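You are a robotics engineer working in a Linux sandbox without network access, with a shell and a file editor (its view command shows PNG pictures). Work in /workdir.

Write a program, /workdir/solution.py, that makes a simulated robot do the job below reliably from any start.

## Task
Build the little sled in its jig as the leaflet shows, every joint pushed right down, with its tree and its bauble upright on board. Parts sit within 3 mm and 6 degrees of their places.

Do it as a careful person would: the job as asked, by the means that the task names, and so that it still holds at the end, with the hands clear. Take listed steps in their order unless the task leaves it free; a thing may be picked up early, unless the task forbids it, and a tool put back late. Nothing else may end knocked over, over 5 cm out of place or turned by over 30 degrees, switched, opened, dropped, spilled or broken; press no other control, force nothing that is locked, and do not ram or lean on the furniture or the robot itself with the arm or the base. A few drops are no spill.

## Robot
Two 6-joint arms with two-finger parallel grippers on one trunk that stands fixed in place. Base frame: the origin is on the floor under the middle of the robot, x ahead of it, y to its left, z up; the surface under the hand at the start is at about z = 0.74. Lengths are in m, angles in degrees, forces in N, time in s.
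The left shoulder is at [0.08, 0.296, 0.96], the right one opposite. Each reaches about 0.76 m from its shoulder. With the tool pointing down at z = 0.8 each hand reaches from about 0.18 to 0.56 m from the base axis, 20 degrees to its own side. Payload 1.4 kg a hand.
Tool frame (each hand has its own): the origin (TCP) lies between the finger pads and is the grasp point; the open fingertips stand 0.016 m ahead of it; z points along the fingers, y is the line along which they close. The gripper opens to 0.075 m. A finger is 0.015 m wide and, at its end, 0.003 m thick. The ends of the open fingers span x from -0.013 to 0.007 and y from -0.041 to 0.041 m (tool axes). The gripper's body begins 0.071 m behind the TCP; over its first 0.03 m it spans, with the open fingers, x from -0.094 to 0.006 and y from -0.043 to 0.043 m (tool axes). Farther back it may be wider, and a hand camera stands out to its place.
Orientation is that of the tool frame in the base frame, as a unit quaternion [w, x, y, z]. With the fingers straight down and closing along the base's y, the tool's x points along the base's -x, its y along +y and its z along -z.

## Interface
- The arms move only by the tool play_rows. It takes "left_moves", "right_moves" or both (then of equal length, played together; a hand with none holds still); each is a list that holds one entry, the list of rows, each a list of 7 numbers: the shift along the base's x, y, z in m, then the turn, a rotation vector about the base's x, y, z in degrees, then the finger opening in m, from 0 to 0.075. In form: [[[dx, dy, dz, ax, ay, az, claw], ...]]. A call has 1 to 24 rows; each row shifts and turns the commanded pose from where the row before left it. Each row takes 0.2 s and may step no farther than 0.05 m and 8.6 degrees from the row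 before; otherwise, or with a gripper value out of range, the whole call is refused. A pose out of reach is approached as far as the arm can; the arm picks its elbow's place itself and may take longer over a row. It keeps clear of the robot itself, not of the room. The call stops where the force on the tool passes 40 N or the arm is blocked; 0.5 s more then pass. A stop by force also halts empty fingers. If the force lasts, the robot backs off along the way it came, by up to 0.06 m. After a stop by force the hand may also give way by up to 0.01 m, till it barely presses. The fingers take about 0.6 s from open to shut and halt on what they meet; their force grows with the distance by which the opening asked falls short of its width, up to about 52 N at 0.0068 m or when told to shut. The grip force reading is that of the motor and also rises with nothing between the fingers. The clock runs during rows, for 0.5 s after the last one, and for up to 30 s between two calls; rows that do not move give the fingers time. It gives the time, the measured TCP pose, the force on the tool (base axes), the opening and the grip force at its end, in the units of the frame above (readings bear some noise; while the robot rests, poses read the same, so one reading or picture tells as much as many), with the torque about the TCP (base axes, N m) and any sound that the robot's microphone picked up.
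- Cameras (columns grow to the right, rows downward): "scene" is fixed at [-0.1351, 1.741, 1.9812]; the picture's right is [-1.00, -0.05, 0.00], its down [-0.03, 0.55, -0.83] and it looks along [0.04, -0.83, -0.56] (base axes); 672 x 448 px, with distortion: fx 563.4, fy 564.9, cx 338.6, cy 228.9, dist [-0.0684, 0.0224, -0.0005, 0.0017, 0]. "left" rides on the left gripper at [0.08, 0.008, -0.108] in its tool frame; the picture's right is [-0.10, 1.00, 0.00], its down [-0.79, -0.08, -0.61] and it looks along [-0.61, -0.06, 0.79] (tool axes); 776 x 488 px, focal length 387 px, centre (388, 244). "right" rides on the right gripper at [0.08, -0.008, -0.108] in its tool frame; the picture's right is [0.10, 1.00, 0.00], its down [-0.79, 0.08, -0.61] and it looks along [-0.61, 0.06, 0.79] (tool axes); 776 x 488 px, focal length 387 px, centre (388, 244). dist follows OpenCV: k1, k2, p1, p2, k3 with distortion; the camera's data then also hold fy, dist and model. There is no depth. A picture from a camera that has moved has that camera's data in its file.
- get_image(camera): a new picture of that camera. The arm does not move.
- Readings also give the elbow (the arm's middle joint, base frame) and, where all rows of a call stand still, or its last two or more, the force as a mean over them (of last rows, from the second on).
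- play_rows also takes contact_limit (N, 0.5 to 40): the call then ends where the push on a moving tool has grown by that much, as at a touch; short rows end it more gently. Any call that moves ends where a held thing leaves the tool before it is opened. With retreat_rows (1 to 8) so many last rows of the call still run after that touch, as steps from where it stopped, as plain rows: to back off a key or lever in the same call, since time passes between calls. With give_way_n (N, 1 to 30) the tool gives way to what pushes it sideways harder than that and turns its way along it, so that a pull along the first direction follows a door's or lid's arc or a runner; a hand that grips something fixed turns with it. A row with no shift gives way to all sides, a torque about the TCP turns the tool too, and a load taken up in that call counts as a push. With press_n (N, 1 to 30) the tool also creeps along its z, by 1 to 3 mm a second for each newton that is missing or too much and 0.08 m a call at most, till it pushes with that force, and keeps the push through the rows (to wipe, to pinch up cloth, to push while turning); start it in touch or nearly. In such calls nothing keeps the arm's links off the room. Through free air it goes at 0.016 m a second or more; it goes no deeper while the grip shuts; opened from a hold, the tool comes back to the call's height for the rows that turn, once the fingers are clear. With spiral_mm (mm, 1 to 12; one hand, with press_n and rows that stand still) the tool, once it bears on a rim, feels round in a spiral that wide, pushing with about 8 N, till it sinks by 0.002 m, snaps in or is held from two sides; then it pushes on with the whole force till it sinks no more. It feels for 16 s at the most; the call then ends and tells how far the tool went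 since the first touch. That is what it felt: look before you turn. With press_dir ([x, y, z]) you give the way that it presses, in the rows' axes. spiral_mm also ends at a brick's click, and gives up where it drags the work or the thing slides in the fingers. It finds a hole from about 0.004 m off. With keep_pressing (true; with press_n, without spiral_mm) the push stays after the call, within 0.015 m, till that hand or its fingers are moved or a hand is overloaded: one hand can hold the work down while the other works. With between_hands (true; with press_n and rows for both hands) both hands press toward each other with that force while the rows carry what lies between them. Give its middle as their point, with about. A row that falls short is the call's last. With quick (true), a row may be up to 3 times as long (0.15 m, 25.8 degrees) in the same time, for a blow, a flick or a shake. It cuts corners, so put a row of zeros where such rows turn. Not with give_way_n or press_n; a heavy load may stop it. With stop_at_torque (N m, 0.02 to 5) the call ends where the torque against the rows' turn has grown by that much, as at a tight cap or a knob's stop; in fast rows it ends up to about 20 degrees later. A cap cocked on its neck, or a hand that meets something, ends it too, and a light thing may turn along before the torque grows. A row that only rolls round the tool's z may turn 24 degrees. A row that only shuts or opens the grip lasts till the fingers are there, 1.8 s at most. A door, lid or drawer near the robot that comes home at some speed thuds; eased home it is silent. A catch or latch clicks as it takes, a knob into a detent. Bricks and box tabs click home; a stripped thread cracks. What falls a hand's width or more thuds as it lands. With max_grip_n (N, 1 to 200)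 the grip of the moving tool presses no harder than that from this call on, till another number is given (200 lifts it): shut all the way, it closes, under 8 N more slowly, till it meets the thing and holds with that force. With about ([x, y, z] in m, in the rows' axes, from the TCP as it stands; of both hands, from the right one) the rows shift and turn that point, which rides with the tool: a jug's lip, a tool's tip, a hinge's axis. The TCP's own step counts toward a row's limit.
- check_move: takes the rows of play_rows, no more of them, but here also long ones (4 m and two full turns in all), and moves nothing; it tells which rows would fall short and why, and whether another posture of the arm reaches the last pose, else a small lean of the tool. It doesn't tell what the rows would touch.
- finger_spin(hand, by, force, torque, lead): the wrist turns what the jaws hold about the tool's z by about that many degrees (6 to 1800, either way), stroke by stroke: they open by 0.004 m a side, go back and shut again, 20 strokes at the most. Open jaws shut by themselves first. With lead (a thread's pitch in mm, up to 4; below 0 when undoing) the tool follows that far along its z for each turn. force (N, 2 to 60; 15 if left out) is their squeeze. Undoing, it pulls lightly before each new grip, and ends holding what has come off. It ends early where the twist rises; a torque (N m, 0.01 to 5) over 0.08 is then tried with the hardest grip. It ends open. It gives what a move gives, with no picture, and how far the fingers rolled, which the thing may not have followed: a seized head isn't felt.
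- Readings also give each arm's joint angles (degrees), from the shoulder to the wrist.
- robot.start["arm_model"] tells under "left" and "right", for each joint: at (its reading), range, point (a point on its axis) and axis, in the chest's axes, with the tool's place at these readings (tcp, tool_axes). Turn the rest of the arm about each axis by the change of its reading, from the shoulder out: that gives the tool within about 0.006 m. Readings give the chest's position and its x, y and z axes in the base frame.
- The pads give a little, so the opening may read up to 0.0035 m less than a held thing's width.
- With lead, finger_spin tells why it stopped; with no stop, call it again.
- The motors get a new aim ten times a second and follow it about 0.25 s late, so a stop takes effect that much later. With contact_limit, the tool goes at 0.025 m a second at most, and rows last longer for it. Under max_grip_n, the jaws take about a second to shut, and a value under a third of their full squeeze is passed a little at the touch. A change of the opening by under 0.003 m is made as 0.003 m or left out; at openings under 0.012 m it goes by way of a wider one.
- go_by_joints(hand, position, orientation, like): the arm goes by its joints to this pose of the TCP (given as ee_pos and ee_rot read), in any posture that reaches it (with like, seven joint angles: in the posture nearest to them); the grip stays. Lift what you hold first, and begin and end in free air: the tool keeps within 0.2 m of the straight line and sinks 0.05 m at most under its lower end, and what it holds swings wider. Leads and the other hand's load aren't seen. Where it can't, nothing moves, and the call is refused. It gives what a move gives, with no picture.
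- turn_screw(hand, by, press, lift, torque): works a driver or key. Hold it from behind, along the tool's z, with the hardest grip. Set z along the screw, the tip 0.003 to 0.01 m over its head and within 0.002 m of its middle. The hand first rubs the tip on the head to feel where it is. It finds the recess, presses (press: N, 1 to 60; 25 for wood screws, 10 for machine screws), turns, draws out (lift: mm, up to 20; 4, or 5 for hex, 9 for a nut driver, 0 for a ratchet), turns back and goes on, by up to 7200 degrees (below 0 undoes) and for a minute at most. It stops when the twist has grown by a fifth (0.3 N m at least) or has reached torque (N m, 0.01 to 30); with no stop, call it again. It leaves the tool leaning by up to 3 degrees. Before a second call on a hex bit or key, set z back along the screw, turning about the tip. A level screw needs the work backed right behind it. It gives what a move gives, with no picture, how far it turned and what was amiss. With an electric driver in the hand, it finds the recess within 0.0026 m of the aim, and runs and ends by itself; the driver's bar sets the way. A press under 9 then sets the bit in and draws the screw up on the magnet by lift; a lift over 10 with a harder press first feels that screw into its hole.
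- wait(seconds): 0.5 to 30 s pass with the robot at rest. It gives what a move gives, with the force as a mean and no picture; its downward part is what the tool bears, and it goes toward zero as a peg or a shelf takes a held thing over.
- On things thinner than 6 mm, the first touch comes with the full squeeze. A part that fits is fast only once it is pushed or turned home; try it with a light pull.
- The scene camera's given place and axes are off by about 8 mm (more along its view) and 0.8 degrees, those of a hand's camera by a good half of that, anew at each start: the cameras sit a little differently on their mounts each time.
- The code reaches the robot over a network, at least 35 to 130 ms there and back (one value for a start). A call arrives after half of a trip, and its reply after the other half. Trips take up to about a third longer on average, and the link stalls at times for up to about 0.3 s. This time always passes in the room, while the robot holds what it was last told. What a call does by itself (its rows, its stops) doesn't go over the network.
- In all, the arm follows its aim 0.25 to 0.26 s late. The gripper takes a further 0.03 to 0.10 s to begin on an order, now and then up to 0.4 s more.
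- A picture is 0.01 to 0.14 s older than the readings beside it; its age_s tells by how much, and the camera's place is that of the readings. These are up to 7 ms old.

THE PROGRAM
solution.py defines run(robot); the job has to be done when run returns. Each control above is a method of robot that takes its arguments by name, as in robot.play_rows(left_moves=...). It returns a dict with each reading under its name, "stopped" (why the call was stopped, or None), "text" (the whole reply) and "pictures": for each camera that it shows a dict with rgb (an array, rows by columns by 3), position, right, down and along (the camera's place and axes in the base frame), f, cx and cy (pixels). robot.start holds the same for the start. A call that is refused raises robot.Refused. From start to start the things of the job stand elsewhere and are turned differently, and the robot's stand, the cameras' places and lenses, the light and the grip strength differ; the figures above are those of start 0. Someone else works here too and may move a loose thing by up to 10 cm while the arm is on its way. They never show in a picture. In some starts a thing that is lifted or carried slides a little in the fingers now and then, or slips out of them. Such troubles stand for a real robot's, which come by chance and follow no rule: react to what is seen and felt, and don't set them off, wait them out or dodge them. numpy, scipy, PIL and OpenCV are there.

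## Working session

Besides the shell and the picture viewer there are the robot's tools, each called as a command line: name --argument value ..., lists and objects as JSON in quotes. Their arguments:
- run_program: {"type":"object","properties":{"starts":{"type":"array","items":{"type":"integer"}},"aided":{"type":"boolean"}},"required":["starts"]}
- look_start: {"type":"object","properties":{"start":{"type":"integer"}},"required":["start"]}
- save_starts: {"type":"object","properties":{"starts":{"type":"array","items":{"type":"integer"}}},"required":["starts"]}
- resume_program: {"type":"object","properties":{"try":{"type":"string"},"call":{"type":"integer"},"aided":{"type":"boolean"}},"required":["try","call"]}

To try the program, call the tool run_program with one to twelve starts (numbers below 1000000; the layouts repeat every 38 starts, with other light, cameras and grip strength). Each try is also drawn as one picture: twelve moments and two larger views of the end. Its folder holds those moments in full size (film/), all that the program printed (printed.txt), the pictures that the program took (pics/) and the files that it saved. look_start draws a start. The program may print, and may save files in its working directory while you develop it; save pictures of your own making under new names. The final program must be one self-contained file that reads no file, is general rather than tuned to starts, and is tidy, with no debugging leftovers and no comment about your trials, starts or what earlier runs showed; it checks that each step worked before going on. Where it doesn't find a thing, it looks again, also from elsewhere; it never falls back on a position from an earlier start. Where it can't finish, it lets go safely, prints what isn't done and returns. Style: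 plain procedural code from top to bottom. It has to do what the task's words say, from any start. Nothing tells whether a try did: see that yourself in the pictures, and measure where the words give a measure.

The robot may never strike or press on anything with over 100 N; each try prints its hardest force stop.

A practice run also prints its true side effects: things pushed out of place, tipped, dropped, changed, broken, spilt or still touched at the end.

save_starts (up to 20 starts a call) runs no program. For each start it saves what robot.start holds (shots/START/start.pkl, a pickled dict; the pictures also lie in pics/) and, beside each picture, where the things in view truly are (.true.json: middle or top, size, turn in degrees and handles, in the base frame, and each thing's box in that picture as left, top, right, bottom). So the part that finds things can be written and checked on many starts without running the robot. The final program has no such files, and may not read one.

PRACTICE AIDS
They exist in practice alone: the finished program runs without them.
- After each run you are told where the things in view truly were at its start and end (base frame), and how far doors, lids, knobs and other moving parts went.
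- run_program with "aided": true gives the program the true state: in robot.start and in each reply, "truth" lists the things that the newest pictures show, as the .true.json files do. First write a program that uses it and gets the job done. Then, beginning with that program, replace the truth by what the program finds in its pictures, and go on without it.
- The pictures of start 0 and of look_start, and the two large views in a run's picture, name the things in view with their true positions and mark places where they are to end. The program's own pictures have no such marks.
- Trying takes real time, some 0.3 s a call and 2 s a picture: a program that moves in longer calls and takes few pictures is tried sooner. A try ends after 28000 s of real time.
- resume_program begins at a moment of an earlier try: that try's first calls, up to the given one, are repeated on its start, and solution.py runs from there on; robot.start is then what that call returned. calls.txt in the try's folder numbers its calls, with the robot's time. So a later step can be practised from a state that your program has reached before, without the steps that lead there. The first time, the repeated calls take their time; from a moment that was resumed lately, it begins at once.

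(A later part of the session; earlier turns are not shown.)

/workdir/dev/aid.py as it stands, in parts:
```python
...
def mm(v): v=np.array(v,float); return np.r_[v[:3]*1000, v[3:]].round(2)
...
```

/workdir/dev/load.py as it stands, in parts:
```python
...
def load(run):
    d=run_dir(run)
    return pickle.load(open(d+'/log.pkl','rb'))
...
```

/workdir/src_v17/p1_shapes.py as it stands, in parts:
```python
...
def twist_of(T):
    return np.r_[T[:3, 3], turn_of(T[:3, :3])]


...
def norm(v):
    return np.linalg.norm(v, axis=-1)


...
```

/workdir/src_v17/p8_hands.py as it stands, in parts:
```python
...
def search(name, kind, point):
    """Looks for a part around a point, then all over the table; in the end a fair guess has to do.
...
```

View /workdir/runs/074_start1019/film.png

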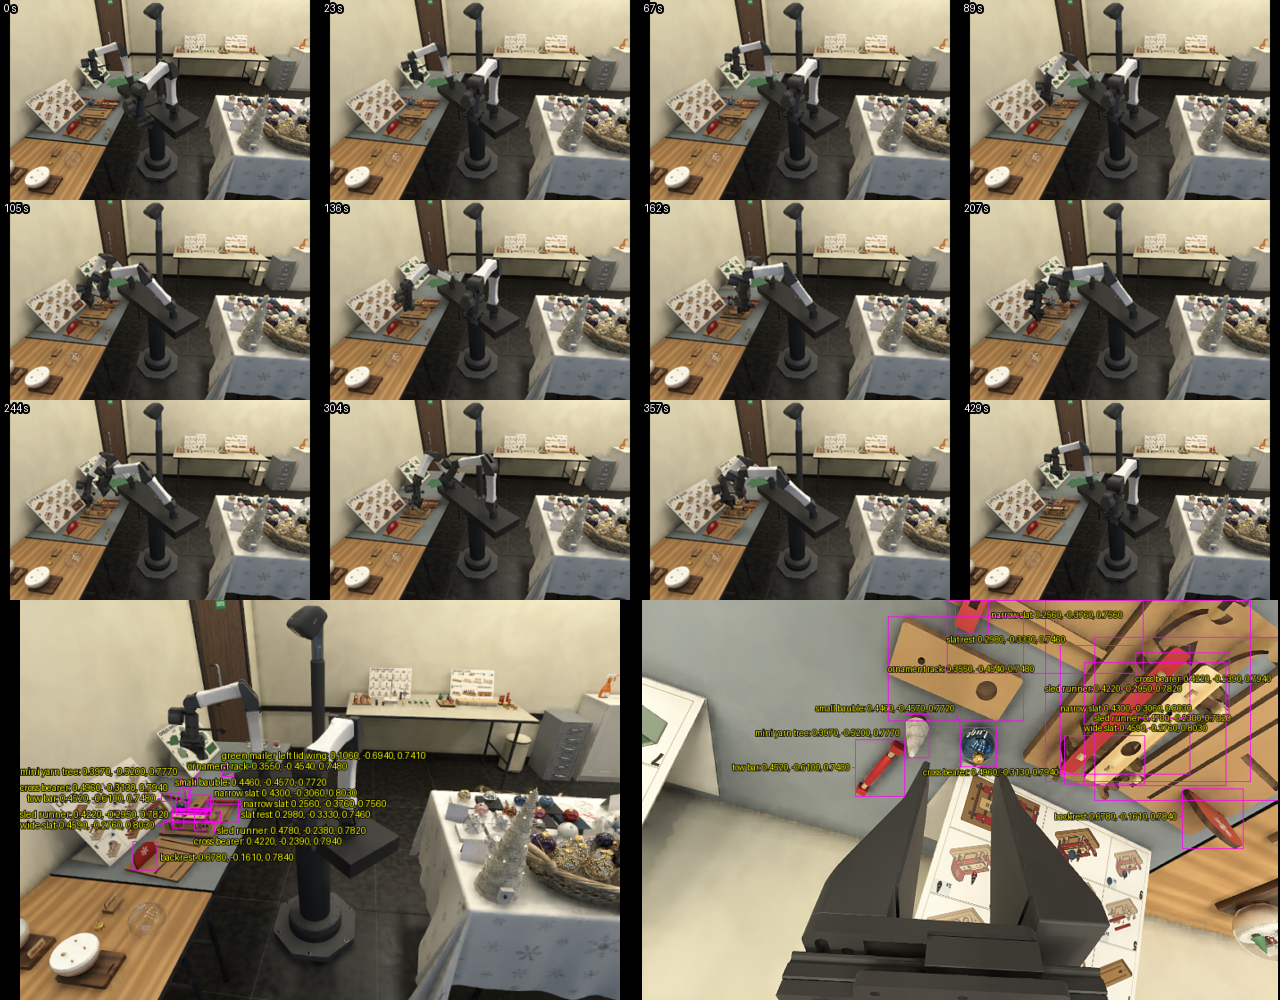

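```bash
cd /workdir; cat src/p6_find.py src/p7_survey.py
```

```text
# ---------------------------------------------------------------- finding things
# Many poses of a shape are scored against the colours and the edges of several views at once; the
# best ones are fitted and then judged by how well their edges and colours match.

WOODEN, REDDISH, BLUISH, WHITE, GOLDEN, BARE = range(6)
COLOUR_OF = np.array([WOODEN, WOODEN, WOODEN, WOODEN, REDDISH, WHITE, GOLDEN, BARE, WHITE])
HOLDERS = {"jig": 16, "rack": 11, "slat rest": 13, "ornament rack": 16}
GOOD = {"leaflet": 0.45, "rack": 0.5, "slat rest": 0.45, "bauble": 0.4, "tree": 0.47, "bearer": 0.7,
        "tow bar": 0.55, "backrest": 0.55}
SEATS = {
    "runner": [("rack", at(2.4, -40, 4)), ("rack", at(2.4, -85, 4))],
    "bearer": [("rack", at(-15, 42, 4)), ("rack", at(-85, 42, 4))],
    "backrest": [("rack", at(65, 42, 4))],
    "slat rest": [("wide slat", at(0, 0, -13))],
    "tree": [("ornament rack", at(0, -40, 6))],
    "bauble": [("ornament rack", at(0, 38, 35)), ("wide slat", at(BAUBLE_HOLE, 0, 26))],
}
FAIR, CAP_REACH = 0.72, np.arange(23, 28) * MM


def ramp(x, low, high):
    return np.clip((x - low) / (high - low), 0, 1)


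def sample(view, points):
    """Rows and columns of points (camera frame) in a picture, and which of them are in sight."""
    uv = pixels(view, points).clip(-1, 2000) + 0.5
    rows, columns = view["free"].shape
    v, u = uv[..., 1].astype(int).clip(0, rows - 1), uv[..., 0].astype(int).clip(0, columns - 1)
    return v, u, (points[..., 2] > 0.05) & (uv > 0).all(-1) & (uv < (columns, rows)).all(-1) & view["free"][v, u]


def table_grid(step, low=(0.2, -0.75), high=(0.8, 0.55)):
    """Points of the table's plane, in the world frame."""
    x, y = np.meshgrid(*[np.arange(a, b, step) for a, b in zip(low, high)])
    return apply(STATE["base"], np.c_[x.ravel(), y.ravel(), np.full(x.size, TABLE)]) * (1, 1, 0)


def study(view):
    """Adds to a view how much each pixel has of each colour, and its distance from edges of each direction."""
    if "colours" in view:
        return view
    logs, arm = np.log(cv2.GaussianBlur(view["rgb"], (0, 0), 0.8) + np.float32(8)), ARMS[view["hand"]]
    v, u, seen = sample(view, apply(inv(camera_of(view)), table_grid(0.005, (0.25, -0.4), (0.65, 0.45))))
    grey = logs[v[seen], u[seen]]
    grey = grey[(abs(grey[:, 0] - grey[:, 2] + 0.1) < 0.3) & (abs(grey[:, 0] - grey[:, 1]) < 0.2) & (grey[:, 1] > 4)]
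    if len(grey) > 200 or "grey" not in arm:
        arm["grey"] = np.median(grey, 0) if len(grey) else np.full(3, 4.8)
    r, g, b = np.moveaxis(logs - arm["grey"], -1, 0)
    red, dull = ramp(r - g, 0.55, 0.8), 1 - ramp(np.maximum(abs(r - b), abs(r - g) * 2), 0.12, 0.25)
    weight = (dull * (abs(g) < 0.3)).astype(np.float32)
    light = g - cv2.blur(g.astype(np.float32) * weight, (91, 91)) / (cv2.blur(weight, (91, 91)) + 0.02)
    view["colours"] = (255 * np.array([
        ramp(r - b, 0.15, 0.35) * ramp(g - b, 0.03, 0.15) * (1 - red), red, ramp(b - r, 0.1, 0.35),
        ramp(2 * light + r - g, 0.08, 0.3) * (1 - ramp(abs(r - b), 0.3, 0.45)),
        ramp(2 * g - b - r, 0.14, 0.24) * ramp(g - b, 0.28, 0.4) * ramp(r - g, 0.05, 0.1),
        dull * ramp(light, -0.5, -0.3) * (1 - ramp(light, 0.15, 0.3))])).astype(np.uint8)
    if "leaflet" in THINGS:
        outline = apply(inv(camera_of(view)) @ THINGS["leaflet"]["T"], SHAPES["leaflet"]["point"] * 1.04 - X * 6 * MM)
        outline = pixels(view, outline[outline[:, 2] > 0.03]).astype(np.int32)
        if len(outline) > 2:
            cv2.fillConvexPoly(view["colours"][WHITE], cv2.convexHull(outline), 50)
    dx, dy = (cv2.Sobel(view["smooth"] * 400, cv2.CV_32F, *order) for order in ((1, 0), (0, 1)))
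    channel = np.argmax(dx ** 2 + dy ** 2, -1)[..., None]
    dx, dy = (np.take_along_axis(d, channel, -1)[..., 0] for d in (dx, dy))
    edge = (cv2.Canny(dx.astype(np.int16), dy.astype(np.int16), 25, 55, L2gradient=True) > 0) & view["free"]
    direction = np.arctan2(dx, -dy) / np.pi * 8
    masks = [(~(edge & (abs((direction - k + 4) % 8 - 4) < 0.85))).astype(np.uint8) for k in range(8)]
    view["edges"] = np.array([cv2.distanceTransform(mask, cv2.DIST_L2, 3).clip(0, 60) * 4 for mask in masks], np.uint8)
    return view


def colour_spots(shape, count):
    """Points just inside a shape, with their colours."""
    points, colours = shape["point"] - (shape["a"] + shape["b"]) * 1.8 * MM, COLOUR_OF[shape["finish"][:, 0]]
    if PAPER in shape["finish"]:
        low = shape["point"][:, 2] < 0.04
        outside = (shape["point"] + shape["b"] * 8 * MM)[low] - X * 6 * MM
        points = np.r_[(shape["point"] - shape["b"] * 4 * MM)[low], outside]
        colours = np.repeat([WHITE, BARE], low.sum())
    if "ball" in shape:
        points = unit(np.random.default_rng(0).normal(size=(count, 3))) * shape["ball"] * 0.95
        colours = np.full(count, BLUISH)
    k = np.linspace(0, len(points) - 1, count).astype(int)
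    return points[k], colours[k]


def carried(T, vectors, shift=1):
    return vectors.astype(np.float32) @ np.swapaxes(T[:, :3, :3], 1, 2) + T[:, None, :3, 3] * shift


def colour_score(shape, poses, views, count):
    points, colours = colour_spots(shape, count)
    total, seen_total = np.zeros(len(poses)), 0.4 * count
    for view in views:
        v, u, seen = sample(view, carried((inv(camera_of(view)) @ poses).astype(np.float32), points))
        total, seen_total = total + (view["colours"][colours, v, u] * seen).sum(1) / 255, seen_total + seen.sum(1)
    return total / seen_total


def edge_score(shape, poses, views, count, slack):
    k = np.linspace(0, len(shape["point"]) - 1, count).astype(int)
    total, seen_total = np.zeros(len(poses)), 0.25 * count
    for view in views:
        T = (inv(camera_of(view)) @ poses).astype(np.float32)
        if "ball" in shape:
            P, along, _ = ball_outline(shape["ball"], T[:, :3, 3], count)
            v, u, seen = sample(view, P)
        else:
            P, along = carried(T, shape["point"][k]), carried(T, shape["along"][k], 0)
            sees_a, sees_b = ((carried(T, shape[face][k], 0) * P).sum(-1) < 0 for face in "ab")
            v, u, seen = sample(view, P)
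            seen &= np.where(shape["kind"][k] == SMOOTH, sees_a ^ sees_b, sees_a | sees_b)
        d = along[..., :2] - P[..., :2] * along[..., 2:] / P[..., 2:].clip(0.01)
        direction = np.round(np.arctan2(d[..., 1], d[..., 0]) / np.pi * 8).astype(int) % 8
        miss = view["edges"][direction, v, u] / (4 * (0.7 + slack * view["f"] / P[..., 2].clip(0.05)))
        total, seen_total = total + (np.exp(-0.5 * miss ** 2) * seen).sum(1), seen_total + seen.sum(1)
    return total / seen_total


def score(shape, poses, views, count, slack):
    views = [view for view in views if sample(view, apply(inv(camera_of(view)) @ poses[0], shape["point"]))[2].any()
             or sample(view, apply(inv(camera_of(view)), poses[:, :3, 3]))[2].any()]
    parts = [colour_score(shape, some, views, count // 2).clip(0, 0.6) *
             (0.2 + edge_score(shape, some, views, count, slack))
             for some in np.array_split(poses, len(poses) // 4000 + 1)]
    return np.concatenate(parts)


def best_views(views, point, count):
    """The views that show most of the surroundings of a point, from nearest."""
    around = point + np.array(list(product((-0.04, 0, 0.04), (-0.04, 0, 0.04), (0, 0.02))))
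    local = [apply(inv(camera_of(view)), around) for view in views]
    worth = [sample(view, P)[2].mean() / max(norm(P).mean(), 0.25) for view, P in zip(views, local)]
    return [views[i] for i in np.argsort(worth)[::-1][:count] if worth[i] > 0]


def bare_share(views, points):
    """How much like bare table each point looks, in the view where it does most."""
    best = np.zeros(len(points))
    for view in views:
        v, u, seen = sample(view, apply(inv(camera_of(view)), points))
        best = np.maximum(best, cv2.blur(study(view)["colours"][BARE], (5, 5))[v, u] * seen / 255)
    return best


def table_spots(views, step, reach):
    """The points of the table within reach of a stretch that is seen bare, and not behind the leaflet."""
    coarse, spots = table_grid(0.01), table_grid(step)
    if "leaflet" in THINGS:
        behind = lambda P: (apply(inv(THINGS["leaflet"]["T"]), P) * (-1, 1, 0)).T
        coarse, spots = (P[(behind(P)[0] > 0) | (abs(behind(P)[1]) > 0.21)] for P in (coarse, spots))
    bare = coarse[bare_share(views, coarse) > 0.8]
    bare = bare[cKDTree(bare).query_ball_point(bare, 0.021, return_length=True) >= 8]
    return spots[cKDTree(bare).query(spots)[0] < reach]


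def support_under(points):
    height = np.zeros(len(points))
    for name, top in HOLDERS.items():
        if name in THINGS:
            local, (low, high) = apply(inv(THINGS[name]["T"]), points), bounds_of(SHAPES[name])
            height[((local > low) & (local < high))[:, :2].all(1)] = top * MM
    return height


def rests_to_try(kind):
    if kind == "bauble":
        return [(BALL, turn()), (BALL + 12.5, turn())]
    if kind in ("wide slat", "narrow slat"):
        return [(0, turn()), (13, turn())]
    return [(height, R) for height, R, _ in RESTS.get(kind, [(0, turn(), 0)])][:2 if kind == "bearer" else None]


def poses_to_try(kind, views, spots, turn_step):
    """Resting poses over the spots at which the views show the thing's colour."""
    points, colours = colour_spots(SHAPES[kind], 200)
    k = norm(points - points.mean(0)).argmin()
    anchor, poses = points[k] * (kind != "bauble"), []
    masks = [cv2.dilate(view["colours"][colours[k]], np.ones((9, 9))) for view in views]
    for height, R in rests_to_try(kind):
        places = spots + UP * (height * MM + (R @ anchor)[2])
        total, seen_total = 0, 0.3
        for view, mask in zip(views, masks):
            v, u, seen = sample(view, apply(inv(camera_of(view)), places))
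            total, seen_total = total + mask[v, u] / 255 * seen, seen_total + seen
        places = places[total / seen_total > 0.5]
        upright = SYMMETRIES.get(kind) is SPINS and R[2, 2] > 0.99
        half = kind in ("narrow slat", "tow bar", "bearer") and R[2, 2] > 0.99
        for yaw in np.arange(0, 180 if half else 360, 360 if upright else turn_step):
            T = np.tile(pose(R=turn(z=yaw) @ R), (len(places), 1, 1))
            T[:, :3, 3] = places - T[:, :3, :3] @ anchor
            poses.append(T)
    return np.concatenate(poses)


def jittered(T, middle, sd, dice, count=250):
    moves = np.tile(np.eye(4), (count, 1, 1))
    steps = dice.normal(size=(count, 6)) * sd * (np.arange(count) > 0)[:, None]
    moves[:, :3, :3] = Rotation.from_rotvec(steps[:, 3:], degrees=True).as_matrix()
    centre = apply(T, middle)
    moves[:, :3, 3] = steps[:, :3] + centre - moves[:, :3, :3] @ centre
    return moves @ T


def alike(kind, A, B, within):
    """Whether two poses of a shape put it in much the same place."""
    points = SHAPES[kind]["point"][::7]
    return cdist(apply(A, points), apply(B, points)).min(1).max() < within + 3 * MM


def overlapping(kind, poses, count, depth):
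    """At which of the poses a thing of this kind would stick in something else."""
    inner = carried(poses, colour_spots(SHAPES[kind], count)[0])
    inside = np.zeros(inner.shape[:2], bool)
    for thing in THINGS.values():
        if not thing["hand"]:
            distance = distance_to(thing["shape"], thing["T"], inner.reshape(-1, 3), 0.005)
            inside |= distance.reshape(inside.shape) < -depth
    return inside.mean(1) > 0.12


def best_poses(kind, poses, views, slack, count, freedom):
    """The best few distinct poses, each polished by trying its neighbours."""
    shape, dice, found = SHAPES[kind], np.random.default_rng(0), []
    if len(poses) > 3000:
        poses = poses[np.argsort(-score(shape, poses, views, 24, slack * 1.3))[:6000]]
    if len(poses) > 10:
        poses = poses[~overlapping(kind, poses, 16, 0)][:3000]
    for T in poses[np.argsort(-score(shape, poses, views, 120, slack))[:150]] if len(poses) else ():
        if len(found) < count and not any(alike(kind, T, other, 2 * slack) for other in found):
            found.append(T)
    for i, T in enumerate(found):
        near = best_views(views, apply(T, middle_of(kind)), 5)
        for share in (1, 0.6, 0.3, 0.15) if near else ():
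            tries = jittered(found[i], middle_of(kind) * (kind != "bauble"), freedom * share, dice)
            found[i] = tries[score(shape, tries, near, 120, slack * share).argmax()]
    return found


def find_cap(views, doubt):
    """Turns the bauble so that its cap lies where the views show gold; it may be off by so many degrees."""
    thing, T, ways = THINGS["bauble"], place_of("bauble"), unit(np.random.default_rng(0).normal(size=(100000, 3)))
    (axis, centre), ways = T[:3, 2:].T, ways[ways[:, 2] > -0.6]
    angles, sd, thing["sd"] = np.degrees(np.arccos((ways @ axis).clip(-1, 1))), thing["sd"], FIXED
    total = -0.5 * (angles / doubt) ** 2
    for view in views:
        view = {**study(view), "prior": np.diag(spread(1.5, 0) ** 2)}
        fit([view], ["bauble"] * (view["hand"] != thing["hand"]))
        ball, P = (apply(inv(camera_of(view)), points) for points in (centre, centre + ways * CAP_REACH[:, None, None]))
        scale = view["f"] * MM / max(ball[2], 0.1)
        brush = cv2.getStructuringElement(cv2.MORPH_ELLIPSE, (2 * int(3 * scale) + 1,) * 2)
        gold = cv2.morphologyEx(view["colours"][GOLDEN], cv2.MORPH_CLOSE, brush) / np.float32(255)
        v, u, seen = sample(view, P)
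        seen &= (((P - ball) * P).sum(-1) < 0) | (norm(np.cross(ball, unit(P))) > BALL * MM)
        likely = 100 * (cv2.GaussianBlur(gold, (0, 0), 5 * scale)[v, u] - 0.1) * seen
        total += (likely - (np.arange(-2, 3)[:, None] * 0.9) ** 2 / 2).max(0)
    best = total.argmax()
    T = pose(centre, turn(*unit(np.cross(axis, ways[best])) * angles[best]) @ T[:3, :3])
    thing.update({"in_hand": inv(ARMS[thing["hand"]]["T"]) @ T} if thing["hand"] else {"T": T}, sd=sd)


def judge(name, kind, T, views, sd, stages=NEAR):
    """Fits one guess and says how good it is, from 0 to 1; the views stay as they were."""
    near = [dict(view) for view in best_views(views, apply(T, middle_of(kind)), 4)]
    add_thing(name, kind, T, sd)
    share, count = fit(near, [name], FINE if kind == "bauble" else stages)[name] if near else (0, 0)
    if kind == "bauble":
        find_cap(near, 90)
    thing = THINGS.pop(name)
    bad = overlapping(kind, thing["T"][None], 150, -0.5 * MM)[0]
    colour = colour_score(thing["shape"], thing["T"][None], near, 100)[0] if near else 0
    return share * count / (count + 10) * ramp(colour, 0.1, 0.45) * (not bad), thing["T"]


def guess_among(name, kind, views, poses, slack=3 * MM, count=4, freedom=spread(3, 4, 0, 0), sd=spread(4, 4, 1, 1)):
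    """The best guess at a thing near the given poses: its merit (over 1 if the pictures bear it out) and its pose."""
    upright = poses[:, 2, 2] > 0.9
    tries = [T for some in (poses[upright], poses[~upright])
             for T in best_poses(kind, some, views, slack, count, freedom)]
    quality, T = best_of(*[judge(name, kind, T, views, sd) for T in tries])
    return quality / GOOD.get(kind, 0.65), T


def best_of(*guesses):
    return max(guesses, key=lambda guess: guess[0], default=(0, None))


def enter(name, kind, guess, least=1.0):
    """Enters a thing if the guess at it has merit enough. Returns whether it has."""
    note("guess", name, float(guess[0]))
    if guess[0] > least:
        add_thing(name, kind, guess[1], spread(4, 4, 1, 1))
    return guess[0] > least

# ---------------------------------------------------------------- taking stock

PARTS = {"runner": 2, "bearer": 2, "wide slat": 1, "narrow slat": 2, "backrest": 1, "tow bar": 1,
         "tree": 1, "bauble": 1}
FIXED = spread(0, 0)


def grip_by_jig(view):
    """The grip's pose relative to the jig, from one view and an arm that is not calibrated yet; or None."""
    poses = poses_to_try("jig", [study(view)], table_grid(0.012), 6)
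    guesses = [T @ flip for T in best_poses("jig", poses, [view], 7 * MM, 4, spread(8, 4, 12, 2))
               for flip in (at(), at(-6, yaw=180)) if (T @ flip)[0, 0] > 0]
    quality, T = best_of(*[judge("jig", "jig", T, [view], spread(30, 6), WIDE) for T in guesses])
    if quality < 0.8:
        return None
    add_thing("jig", "jig", T, FIXED)
    fit([view], ["jig"], WIDE)
    del THINGS["jig"]
    return inv(T) @ view["T"]


def calibrate(sightings):
    """Places the robot relative to the jig, and finds the arms' biases, from views with the grips' poses."""
    size = PASSING.start

    def misses(x):
        STATE["base"] = inv(pose((x[0], x[1], TABLE), turn(z=x[2])))
        for i, hand in enumerate(HANDS):
            ARMS[hand]["bias"] = np.r_[x[3 + i * size:][:size], np.zeros(6)] * BIAS_SD
        errors = [twist_of(inv(true_pose(view["hand"], view["joints"], ARMS[view["hand"]]["bias"])) @ T)
                  / spread(1.5, 0.4) for view, T in sightings]
        return np.concatenate([x[3:], *errors])

    view, T = sightings[0]
    jig = inv(STATE["base"]) @ view["T"] @ inv(T)
    guess = np.r_[jig[:2, 3], heading(jig[:, 0]), np.zeros(2 * size)]
    misses(least_squares(misses, guess, x_scale="jac", max_nfev=15).x)
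    add_thing("jig", "jig", at(), FIXED)


def learn_from(views, names):
    """Goes through the views in their order and learns the arms' biases anew from the named things."""
    for hand, arm in ARMS.items():
        arm["covariance"], last = np.diag(BIAS_SD ** 2), arm["joints"]
        mine = [view for view in views if view["hand"] == hand]
        for view in sorted(mine, key=lambda v: -len(edges_in_sight(v, "jig", {"jig": at()}, {})[0])):
            forget(hand, last, view["joints"])
            last, result = view["joints"], fit([expect(view)], names, WIDE)
            count = sum(n for _, n in result.values())
            if count > 80 and sum(share * n for share, n in result.values()) > 0.7 * count:
                learn(view)
            else:
                expect(view)
        forget(hand, last, arm["joints"])
        arm["T"] = true_pose(hand, arm["joints"], arm["bias"])


def names_of(kind):
    return [kind if PARTS.get(kind, 1) == 1 else f"{kind} {i + 1}" for i in range(PARTS.get(kind, 1))]


def seats_of(kind):
    seats = [THINGS[holder]["T"] @ seat for holder, seat in SEATS.get(kind, ()) if holder in THINGS]
    return np.array(seats).reshape(-1, 4, 4)


def guess_on_table(name, kind, views, spots):
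    """Looks for a thing in its holder's seats, then on the table at the spots."""
    guess = guess_among(name, kind, views, seats_of(kind))
    if guess[0] * GOOD.get(kind, 0.65) > 0.78:
        return guess
    if kind not in ("bauble", "wide slat", "narrow slat") or "slat rest" not in THINGS:
        spots = spots[support_under(spots) == 0]
    return best_of(guess, guess_among(name, kind, views, poses_to_try(kind, views, spots, 12 if kind == "tree" else 6)))


def guess_askew(name, kind, views, spots):
    """Looks for a part that has come to lie on other things or leans on them."""
    poses = np.concatenate([poses_to_try(kind, views, spots[::2] + UP * height, 12)
                            for height in (0.008, 0.017, 0.035, 0.065)])
    return guess_among(name, kind, views, poses, 5 * MM, 6, spread(5, 6, 6, 12), spread(5, 6))


def take_stock(views):
    """Enters what the views show: first the big things, which sharpen the arms' calibration, then the small ones,
    and in the end a fair guess at whatever is still missing."""
    behind_jig = product(range(110, 290, 8), range(-120, 121, 8), range(-15, 16, 2))
    poses = np.array([at(x, y, 0, yaw) for x, y, yaw in behind_jig])
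    enter("leaflet", "leaflet", guess_among("leaflet", "leaflet", views, poses, 5 * MM, 3, spread(5, 1.5, 0, 0)), FAIR)
    for view in views:
        view.pop("colours", None)
    wide, close = table_spots(views, 0.008, 0.12), table_spots(views, 0.005, 0.05)
    big = ("rack", "ornament rack", "wide slat", "narrow slat", "slat rest", "runner", "backrest", "bearer")
    small = ("tow bar", "bauble", "tree")
    for kinds, least in ((big, 1), (small, 1), (big + small, FAIR)):
        for kind in kinds:
            for name in [name for name in names_of(kind) if name not in THINGS]:
                spots = wide if kind in ("rack", "wide slat", "narrow slat") else close
                enter(name, kind, guess_on_table(name, kind, views, spots), least)
        if kinds is big:
            names = [name for name in THINGS if name != "leaflet"]
            fit(views, names)
            for name in names[1:]:
                THINGS[name]["sd"] = spread(1, 0.5, 0.3, 0.2)
            learn_from(views, names)


def tour(hand, farther):
    """Views of the table from the hand's side, the second time from farther back and out."""
    side, views = 1 if hand == "left" else -1, []
    for x, y, z, yaw, pitch in ((0.31, 0.38, 0.24, -15, -5), (0.4, 0.38, 0.25, -25, 5), (0.47, 0.33, 0.24, 0, 22),
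                                (0.45, 0.1, 0.24, -10, 22), (0.38, 0.11, 0.25, 0, 5), (0.31, 0.12, 0.24, 0, -6)):
        T = pose((x, y * side, TABLE + z), turn(z=yaw * side) @ turn(y=-pitch) @ DOWNWARD)
        T = shifted(T, (-0.02, 0.08 * side, 0)) @ pose(R=turn(z=20 * side) @ turn(y=-8)) if farther else T
        swing_through(hand, [posture_for(hand, STATE["base"] @ T)])
        views.append(look(hand))
    swing_through(hand, [posture_for(hand, parking_pose(hand))])
    return views


def survey():
    """Looks over the table with both hands, calibrates them on the jig and enters what is there.
    Returns whether the jig was found."""
    views = [look(hand) for hand in HANDS]
    for hand in HANDS:
        play(hand, [], claw=CLAW_ROOM, rest=1)
        swing_through(hand, [posture_for(hand, parking_pose(hand))])
    for farther in (False, True):
        for hand in HANDS:
            views += tour(hand, farther)
            fit_camera_mount(hand, [view for view in views if view["hand"] == hand][::2])
        sightings = [(view, grip_by_jig(expect(view))) for view in views]
        sightings = [(view, T) for view, T in sightings if T is not None]
        note("sightings", [view["hand"][0] for view, _ in sightings])
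        if len(sightings) > (not farther):
            calibrate(sightings)
            learn_from(views, ["jig"])
            take_stock(views)
            STATE.update(views=views, covered=covered_ground(views))
            return True
    return False


def things_room(points, names):
    points = points + UP * 3 * MM
    return np.min([distance_to(THINGS[name]["shape"], THINGS[name]["T"], points, 0.15) for name in names], 0)


def covered_ground(views):
    """The points of the table's plane that neither look bare nor lie at a known thing, as a search tree."""
    points = table_grid(0.01, (0.15, -0.8), (0.8, 0.7))
    return cKDTree(points[(bare_share(views, points) < 0.5) & (things_room(points, THINGS) > 0.012)])


def table_room(points, names):
    """How far points of the table are from the named things, from unknown ones and from its edges."""
    return np.minimum(things_room(points, names), STATE["covered"].query(points, 3)[0][:, 2])


def free_spots(others, radius):
    """A few places on the table, well apart and if possible with so much room: for both hands and for each."""
    spots, chosen = table_grid(0.01, (0.24, -0.6), (0.62, 0.5)), []
    room = table_room(spots, others)
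    for y in (0, 0.3, -0.3) * 2:
        free = (room > 0.4 * radius) & (cdist(spots, [UP, *chosen]).min(1) > 0.08)
        worth = np.minimum(room / radius, 1) - 3 * norm(spots - apply(STATE["base"], (0.33 + 0.3 * abs(y), y, TABLE)))
        chosen += [spots[free][worth[free].argmax()]] if free.any() else []
    return chosen
```

```bash
cd /workdir; cat > /tmp/a1.py <<'EOF'
exec(open('/workdir/dev/load.py').read())
L=load((74,1019))
last=None
for e in L:
    if 'n' in e: n=e['n']
    if e['call']=='snap' and 'narrow slat 2' in e['things']:
        r=[np.round(mm(twist_of(e['things'][k]['T']))[:3]) for k in ('narrow slat 2','narrow slat 1','wide slat')]
        if last is None or abs(r[0]-last).max()>1.5: print(n,r); last=r[0]
EOF
python3 /tmp/a1.py | head -30; cat dev/v.py | head -40
```

```text
34 [array([-72., -92.,   1.]), array([-74., -95.,  13.]), array([ -74., -155.,   13.])]
72 [array([-71., -94.,   1.]), array([-74., -95.,  13.]), array([ -74., -155.,   13.])]
168 [array([-69., -95.,   1.]), array([-74., -95.,  13.]), array([ -74., -155.,   13.])]
229 [array([-69., -93.,   1.]), array([-74., -95.,  13.]), array([ -74., -155.,   13.])]
359 [array([-71., -94.,   1.]), array([-74., -95.,  13.]), array([ -74., -155.,   14.])]
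"""v.py RUN:START call call ... [-z zoom] : overlays of the pictures taken at these calls (state after the fit)"""
exec(open('/workdir/dev/load.py').read())
run=tuple(map(int,sys.argv[1].split(':'))); L=load(run); ims=[]
idx=[j for j,e in enumerate(L) if e['call']=='view']
for a in sys.argv[2:]:
    n=int(a.rstrip('r')); i=min(range(len(idx)),key=lambda i:abs(L[idx[i]-1]['n']-n))
    v=restore(L,i); im=overlay(v) if not a.endswith('r') else np.ascontiguousarray(np.clip(v['rgb'][::-1,::-1,::-1]*1.25,0,255).astype('u1'))
    im=np.ascontiguousarray(im); cv2.putText(im,'%d %s'%(L[idx[i]-1]['n'],v['hand']),(5,20),0,0.7,(255,0,255),2); ims.append(im)
while len(ims)%2: ims.append(ims[0]*0)
cv2.imwrite('/tmp/v.jpg',np.vstack([np.hstack(ims[i:i+2]) for i in range(0,len(ims),2)]))
```

```bash
cd /workdir; grep -n "def make_shapes" -A75 src/p1_shapes.py | cut -c1-170; grep -n "GAUGE" src/p1_shapes.py | head -3; grep -n "backrest plan" -A32 runs/073_start1002/notes.txt | cut -c1-200 | head -60; head -40 runs/073_start1002/notes.txt | cut -c1-200
```

```text
257:def make_shapes():
258-    return {
259-        "leaflet": leaflet_shape(),
260-        "jig": jig_shape(), "rack": rack_shape(), "slat rest": slat_rest_shape(),
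261-        "ornament rack": board(rectangle(0, 0, 58, 138, 4), 16, [disc(0, 38, 12), disc(0, -40, 4)]),
262-        "runner": runner_shape(), "bearer": bearer_shape(),
263-        "wide slat": slat_shape(32, PLY, [disc(TREE_HOLE, 0, 3.2), disc(BAUBLE_HOLE, 0, 10.3)]),
264-        "narrow slat": slat_shape(20, RED),
265-        "backrest": prism(FEET + arc(0, 49.6, 55, 180, 0, 25, 30.4), -4, 4, "x", RED, BURNT),
266-        "tow bar": tow_bar_shape(),
267-        "tree": joined(cone(0, 10, 3, 3, PLY, ends=(0,)), cone(10, 22, 10.5, 10.5, BURNT, ends=(0,)),
268-                       cone(22, 75, 14, 3.2, YARN, slices=6)),
269-        "bauble": bauble_shape(),
270-    }
271-
272-
273-def depth_at(body, xy):
274-    cell = ((xy - body["low"][:2]) * (CELLS_PER_MM / MM) + 0.5).astype(int)
275-    rows, columns = body["depth"].shape
276-    return body["depth"][cell[..., 1].clip(0, rows - 1), cell[..., 0].clip(0, columns - 1)]
277-
278-
279-def bounds_of(shape):
280-    corners = np.array([body["T"][:3, :3] @ body[end] for body in shape["solids"] for end in ("low", "high")])
281-    return corners.min(0), corners.max(0)
282-
283-
284-def distance_to(shape, T, points, limit=0.04):
285-    """Signed distance from points to a shape at pose T, up to a limit."""
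286-    result, local = np.full(len(points), limit), apply(inv(T), points)
287-    low, high = bounds_of(shape)
288-    near = np.flatnonzero(((local > low - limit) & (local < high + limit)).all(1))
289-    for body in shape["solids"] if len(near) else ():
290-        P = local[near] @ body["T"][:3, :3]
291-        beyond = np.maximum(body["low"] - P, P - body["high"])
292-        flat, outside = depth_at(body, P[:, :2]), norm(beyond[:, :2].clip(0))
293-        d = np.c_[np.where(outside > 0, np.hypot(flat, outside), flat), beyond[:, 2]]
294-        result[near] = np.minimum(result[near], norm(d.clip(0)) + d.max(1).clip(None, 0))
295-    return result
296-
297-
298-def hidden_by(shape, T, points):
299-    """Which points (camera frame) lie behind or inside a shape at pose T."""
300-    hidden, steps = np.zeros(len(points), bool), (np.arange(20) + 0.5) / 20
301-    for body in shape["solids"]:
302-        M = inv(T @ body["T"])
303-        eye, ray = M[:3, 3], points @ M[:3, :3].T + 1e-12
304-        t0, t1 = (body["low"] + 0.15 * MM - eye) / ray, (body["high"] - 0.15 * MM - eye) / ray
305-        enter, leave = np.minimum(t0, t1).max(1).clip(0), np.maximum(t0, t1).min(1).clip(None, 0.998)
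306-        k = np.flatnonzero((enter < leave) & ~hidden)
307-        if not len(k):
308-            continue
309-        t = enter[k, None] + (leave - enter)[k, None] * steps
310-        hidden[k] = (depth_at(body, eye[:2] + t[..., None] * ray[k, None, :2]) < -0.4 * MM).any(1)
311-    return hidden
312-
190:POST, BACK_POST, FORK, GAUGE, PEG = 52.5, 89.5, -115.5, 40.0, 42.0
192:FEET = [(55, 0), *notch(GAUGE, 0, 10), *notch(-GAUGE, 0, 10), (-55, 0)]
233:    slots = [rectangle(3.8, y, 197.2, 8.2) for y in (-GAUGE, GAUGE)]
561 slant -20
565 held backrest 0.85 [0.0 -0.2 -2.0 0.3 -0.7 0.4]
569 over backrest 0.88 miss [1.4 -0.6 4.3 0.2 -0.3 -0.0]
572 over backrest 0.86 miss [0.0 0.5 1.4 -0.0 -0.1 0.1]
574 down [-2.6 0.0 16.7 0.1 0.6 0.0] 2
576    feel [0.0 0.0 1.5] [-2.4 1.2 17.0] [0.2 0.8 0.1] [0.4 -0.4 0.1] [0.4 -0.2 0.1] [0.2 -0.4 0.1] 0.80 
578    drive [0.0 0.0 0.0] 1 [-2.5 1.0 16.9] [0.2 1.0 0.2] [0.4 -0.4 0.2] [0.3 -0.2 0.2] [0.1 -0.4 0.2] 0.82 
581    drive [0.5 -0.1 -2.0] 1 [-2.1 0.9 13.6] [0.1 0.4 0.0] [0.4 -0.4 0.2] [0.3 -0.2 0.2] [0.2 -0.3 0.1] 0.81 
584    drive [0.7 -0.2 -2.0] 1 [-1.8 0.1 12.6] [-0.0 0.4 -0.1] [0.4 -0.2 0.2] [0.4 -0.0 0.2] [0.2 -0.2 0.1] 0.82 
587    drive [0.8 0.0 -2.0] 1 [-1.8 0.0 12.6] [-0.1 0.3 -0.1] [0.4 -0.1 0.2] [0.4 0.1 0.2] [0.2 -0.1 0.1] 0.82 
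590    drive [1.4 0.1 -3.5] 1 [-1.7 0.0 12.4] [0.0 0.4 -0.2] [0.5 -0.1 0.1] [0.4 0.1 0.2] [0.4 -0.1 0.1] 0.82 
593    drive [2.1 0.0 -5.2] 1 [-0.7 -0.0 10.4] [0.0 0.2 -0.3] [0.6 0.2 0.3] [0.6 0.4 0.6] [0.5 0.2 -0.0] 0.81 
596    drive [1.3 0.1 -5.2] 1 [-0.7 0.0 10.3] [0.0 0.3 -0.1] [0.6 0.2 0.3] [0.6 0.4 0.6] [0.4 0.2 -0.1] 0.81 
599    drive [1.4 0.0 -7.1] 3 [-0.7 0.2 10.0] [0.0 0.1 -0.2] [0.6 0.3 0.3] [0.6 0.4 0.6] [0.4 0.3 -0.2] 0.81 
602    drive [1.8 -0.0 -9.3] 3 [-0.1 0.9 8.5] [-0.1 -0.1 0.2] [0.8 1.1 0.5] [0.9 1.3 1.5] [0.7 0.9 -0.3] 0.78 
610 backrest poke left 45 3.86 0
626 down [1.6 -1.0 2.5 -0.4 -1.0 -0.2] 4
629    poke [0.0 0.0 4.0] [-0.3 0.3 9.0] [-0.4 -21.6 -0.3] [0.4 0.3 0.1] [0.5 0.3 0.3] [0.4 0.3 0.0] 0.90  [-0.1 -0.1 2.3]
632    poke [0.8 -0.0 4.0] [0.2 0.6 8.7] [0.2 -20.2 0.0] [0.6 0.9 0.5] [0.7 0.9 1.1] [0.5 0.7 0.0] 0.89  [-0.2 -0.1 2.3]
635    poke [1.5 -0.0 5.8] [0.7 0.9 8.7] [0.4 -17.1 -0.2] [0.7 1.2 0.4] [0.8 1.2 1.2] [0.6 0.9 -0.0] 0.91  [-0.3 -0.1 2.2]
638    poke [2.3 -0.1 7.8] [1.5 1.3 8.3] [-1.8 -12.4 -0.2] [0.8 1.3 0.4] [0.9 1.5 1.3] [0.6 1.1 -0.1] 0.92  [-0.2 -0.1 2.2]
641    poke [2.9 -0.5 7.8] [2.2 1.4 7.8] [-1.5 -5.0 1.3] [0.9 1.4 0.3] [0.9 1.8 1.2] [0.6 1.1 -0.1] 0.91  [-0.4 -0.2 2.2]
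644    poke [3.0 -0.9 10.1] [1.9 1.0 8.0] [-1.4 0.5 0.9] [0.8 0.9 -0.1] [0.9 1.1 0.4] [0.6 0.9 -0.2] 0.90  [1.0 -0.6 2.2]
647    poke [1.9 -1.1 12.7] [1.5 0.7 7.9] [-1.4 0.3 0.9] [0.8 0.5 -0.0] [0.9 0.7 0.4] [0.6 0.7 -0.1] 0.90  [1.7 -1.2 2.2]
650    poke [1.1 -1.3 15.6] [-0.6 0.2 8.0] [-0.6 -2.2 -0.3] [0.7 0.4 0.1] [0.7 0.8 0.5] [0.5 0.4 0.1] 0.39  [0.8 -1.3 -6.6]
653    poke [1.8 -1.1 19.0] [0.4 0.1 8.8] [3.2 -3.2 -0.6] [0.5 0.1 0.1] [0.6 0.7 -0.1] [0.3 0.1 0.2] 0.46  [8.1 2.3 -8.7]
659 backrest poke left 45 3.82 25
676 down [1.9 -1.2 3.0 -0.3 -0.7 -0.0] 4
679    poke [0.0 0.0 4.0] [0.2 0.4 -0.4] [-0.1 -1.1 -0.2] [0.2 0.2 0.1] [0.2 0.5 0.2] [0.2 0.0 0.2] 0.89  [0.1 24.9 -0.7]
682    poke [0.2 -0.1 8.2] [0.2 0.0 -0.4] [-0.0 -2.0 -0.2] [0.2 0.0 0.1] [0.2 0.3 0.1] [0.3 -0.2 0.2] 0.89  [0.2 24.9 -0.8]
687 put None
689 sled r2(-0.1 -0.1 -0.1 -0.5 -0.1 0.0|0.9) r1(-0.3 0.0 -0.1 0.1 0.0 0.0|0.8) b1(-0.2 -0.1 -0.0 -0.1 0.2 -0.0|0.7) b2(-0.2 0.4 0.0 0.1 0.5 -0.1|0.7) wt(0.0 -0.1 0.2 0.5 0.1 -0.1|0.8) n2(-0.0 0.1 0.3
689 true rr(-0.1 -0.0 0.4|0) rr(-0.1 0.0 0.4|0) br(-0.5 0.0 0.0|2) br(-0.5 0.0 0.0|1) bt(-1.5 0.0 -0.0|2) nt(-0.0 0.0 0.0|0) nt(-0.0 -0.0 0.0|0) wt(-0.0 0.0 0.0|0)
689 mend []
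689 FIN
```

```bash
cd /workdir; cat exp/e33.py exp/e8.py; grep -n "def resume_any" -A32 dev/aid.py; cat /tmp/ed1.py; for d in runs/06[5-9]_* runs/07[04]_*; do [ -f $d/notes.txt ] && echo $d $(grep "backrest plan" $d/notes.txt | grep True | head -1 | cut -c1-120); done | awk '{print $1,$5,$7,$9,$10,$11,$12,$13,$14}' | column -t | head -50
```

```text
def go(robot):
    resume_any(robot, [(71,1040,509),(71,1002,560),(54,150,513),(53,126,569)])
    name='backrest'; place=dict(STEPS)[name]; a=5*round(np.degrees(np.arcsin(place_of(name)[0,2]))/5)
    move={'hand':THINGS[name]['hand'],'final':True,'to':place@at(z=10)@pose(R=turn(y=a))@at(z=-10)}
    note('slant',a)
    note('put',put(name,move,lambda: drift_of(name,place)@move['to'])); STATE['built'][name]=place; note('mend',mend(False))
    note('FIN')
def go(robot):
    set_up(robot); STATE['built'] = {}; t0 = time.time()
    survey(); note('survey', round(time.time() - t0), 'jig', mm(twist_of(inv(STATE['base'])))[[0,1,5]], 'missing', [n for k in list(PARTS)+['leaflet','rack','slat rest','ornament rack'] for n in names_of(k) if n not in THINGS])
    left = build() + [n + ' not fitted' for k in PARTS for n in names_of(k) if n not in STATE['built']]; clear_hands()
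    note('FIN', left, round(time.time() - t0))
108:def resume_any(robot, options):
109-    """options: (run, start, global call). Picks the one whose last readings match."""
110-    r = robot.wait(seconds=0.5); best = None
111-    for run, start, n in options:
112-        L = pickle.load(open(run_dir((run, start)) + '/log.pkl', 'rb'))
113-        cut = [i for i, e in enumerate(L) if e.get('n') == n][0]
114-        while cut + 1 < len(L) and L[cut + 1]['call'] in ('view',): cut += 1
115-        nxt = [e for e in L[cut + 1:] if e['call'] == 'snap']
116-        L = L[:cut + 1]
117-        last = [e for e in L if 'left_ee_pos' in e.get('r', {})][-1]['r']
118-        d = sum(norm(np.subtract(last[h + '_ee_pos'], r[h + '_ee_pos'])) for h in HANDS)
119-        if best is None or d < best[0]: best = (d, L, n, (run, start), nxt)
120-    d, L, n, key, nxt = best
121-    s = [e for e in L if e['call'] == 'snap'][-1]
122-    SHAPES.update(make_shapes()); STATE.update(robot=robot, base=s['base']); STATE.update(s.get('state', {}))
123-    ARMS.update({h: dict(a) for h, a in s['arms'].items()})
124-    for name, t in s['things'].items(): THINGS[name] = {**t, 'shape': SHAPES[t['kind']]}
125-    for e in L[max(i for i, e in enumerate(L) if e is s):]:
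126-        for h in HANDS:
127-            for row in e.get('kw', {}).get(h + '_moves', [[]])[0]:
128-                A = ARMS[h]['aim']; ARMS[h]['aim'] = pose(A[:3, 3] + row[:3], turn(*row[3:6]) @ A[:3, :3]); ARMS[h]['claw'] = row[6]
129-    take_readings(r); robot.n = n + 1
130-    root = L[0].get('root', key); LOG[0]['root'] = root
131-    STATE['views'] = old_views(root); STATE['covered'] = covered_ground(STATE['views'])
132-    print('resumed', key, n, 'miss %.4f' % d)
133-def old_views(run, count=14):
134-    import glob
135-    L = pickle.load(open(run_dir(run) + '/log.pkl', 'rb')); out = []
136-    for e in [e for e in L if e['call'] == 'view'][:count]:
137-        v = dict(e['view']); v['rgb'] = cv2.imdecode(e['jpg'], 1); v.update(softened(v['rgb'])); mask_fingers(v); out.append(expect(v))
138-    return out
139-def note_truth():
140-    t = getattr(STATE.get('robot'), '__dict__', {}).get('last_truth')
exec(open('/workdir/dev/ed.py').read())
P1,P3,P4,P5,P6,P8,P9=('/workdir/src/'+n for n in('p1_shapes.py','p3_arms.py','p4_routes.py','p5_grasps.py','p6_find.py','p8_hands.py','p9_job.py'))
def rep(f,a,b):
    s=open(f).read(); assert s.count(a)==1,(f,a,s.count(a)); open(f,'w').write(s.replace(a,b))
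def fn(f,name,src):
    import re
    s=open(f).read(); m=re.search(r'^def %s\(.*?(?=^\S|\Z)'%name,s,re.S|re.M); assert m,name
    tail='\n\n\n' if m.end()<len(s) else '\n'
    open(f,'w').write(s[:m.start()]+src.strip('\n')+tail+s[m.end():])bash: column: command not found
```

```bash
cd /workdir; cat > /tmp/sl.py <<'EOF'
import glob,re,numpy as np
from scipy.spatial.transform import Rotation
res={}
for d in sorted(glob.glob('/workdir/runs/0[5-7]*_start*/notes.txt')):
    st=int(re.search(r'start(\d+)',d)[1])
    for l in open(d):
        m=re.search(r"backrest plan \('(\w+)', True, '([\d.]+)', '8'\) \[(.*)\]",l)
        if m:
            v=np.array(m[3].split(),float); R=Rotation.from_rotvec(v[3:],degrees=True).as_matrix()
            res[st%38]=(st,m[1][0],m[2],round(np.degrees(np.arcsin(abs(R[2,1])))))
            break
print({k:res[k] for k in sorted(res) if res[k][3]>0}); print(len(res))
EOF
python3 /tmp/sl.py; grep -n "held backrest" runs/074_start1078/notes.txt; sed -n 536,548p runs/074_start1078/calls.txt | cut -c1-100; ls shots | wc -l; cat > /tmp/ns.py <<'EOF'
import json,glob,numpy as np
for s in range(38):
    T={}
    for f in glob.glob('/workdir/shots/%d/**/*.true.json'%s,recursive=True):
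        j=json.load(open(f)); j=j if isinstance(j,list) else j.get('things',j)
        for t in j:
            if 'slat' in t['name']: T[(t['name'],tuple(np.round(t.get('middle',t.get('top')),3)))]=t
    w=[k for k in T if k[0].startswith('wide')]
    if not w: print(s,'no wide'); continue
    print(s,[(round(np.linalg.norm(np.subtract(k[1],w[0][1])[:2])*1000),round((k[1][2]-w[0][1][2])*1000)) for k in T if k[0].startswith('narrow')], end=' | ')
EOF
python3 /tmp/ns.py
```

```text
{0: (114, 'l', '9.4', 10), 4: (156, 'l', '10.0', 10), 7: (121, 'l', '9.5', 10), 12: (126, 'l', '14.0', 15), 14: (1078, 'l', '21.7', 20), 22: (174, 'l', '9.7', 10), 36: (1024, 'l', '11.4', 15)}
36
178:543 held backrest 0.83 [-0.5 -0.1 -0.6 0.7 -1.4 0.4]
536 557.3 s play_rows
537 558.5 s play_rows
538 563.9 s play_rows
539 564.8 s play_rows
540 567.8 s play_rows
541 571.4 s play_rows
542 571.5 s get_image
543 571.6 s get_image
544 573.2 s play_rows
545 574.2 s play_rows
546 574.2 s get_image
547 574.3 s get_image
548 575.7 s play_rows
38Traceback (most recent call last):
  File "/tmp/ns.py", line 7, in <module>
    if 'slat' in t['name']: T[(t['name'],tuple(np.round(t.get('middle',t.get('top')),3)))]=t
                                               ~~~~~~~~^^^^^^^^^^^^^^^^^^^^^^^^^^^^^^^^
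    return _wrapfunc(a, 'round', decimals=decimals, out=out)
    return _wrapit(obj, method, *args, **kwds)
    result = getattr(arr, method)(*args, **kwds)
TypeError: unsupported operand type(s) for *: 'NoneType' and 'float'
```

```bash
cd /workdir; python3 - <<'EOF'
import json,glob
f=glob.glob('/workdir/shots/1/**/*.true.json',recursive=True)[0]; j=json.load(open(f)); j=j if isinstance(j,list) else j.get('things',j)
print([t for t in j if 'narrow' in t['name']][:1])
EOF
```

```text
[{'name': 'narrow slat', 'centre': [0.31, -0.069, 0.756], 'size': [0.02, 0.155, 0.006], 'yaw': -76.0, 'tilt': 0, 'foot_top_z': [0.753, 0.759], 'box': [209, 218, 249, 231]}]
```

```bash
cd /workdir; sed -i "s/t.get('middle',t.get('top'))/t['centre']/" /tmp/ns.py; python3 /tmp/ns.py
```

```text
0 [(60, 0), (60, 0)] | 1 [(60, 0), (60, 0)] | 2 [(61, 0), (60, 0)] | 3 [(61, 0), (59, 0)] | 4 [(60, 0), (60, 0)] | 5 [(60, 0), (61, 0)] | 6 [(60, 0), (60, 0)] | 7 [(60, 0), (60, 0)] | 8 [(60, 0), (60, 0)] | 9 [(60, 0), (60, 0)] | 10 [(60, 0), (61, 0)] | 11 [(60, 0), (60, 0)] | 12 [(60, 0), (60, 0)] | 13 [(59, 0), (60, 0)] | 14 [(60, 0), (60, 0)] | 15 [(60, 0), (61, 0)] | 16 [(60, 0), (60, 0)] | 17 [(60, 0), (60, 0)] | 18 [(60, 0), (60, 0)] | 19 [(60, 0), (60, 0)] | 20 [(60, 0), (61, 0)] | 21 [(60, 0), (60, 0)] | 22 [(61, 0), (60, 0)] | 23 [(61, 0), (59, 0)] | 24 [(60, 0), (60, 0)] | 25 [(60, 0), (60, 0)] | 26 [(59, 0), (60, 0)] | 27 [(60, 0), (61, 0)] | 28 [(60, 0), (60, 0)] | 29 [(59, 0), (60, 0)] | 30 [(60, 0), (60, 0)] | 31 [(60, 0), (60, 0)] | 32 [(60, 0), (60, 0)] | 33 [(60, 0), (60, 0)] | 34 [(60, 0), (59, 0)] | 35 [(60, 0), (61, 0)] | 36 [(60, 0), (60, 0)] | 37 [(60, 0), (59, 0)] | 
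```

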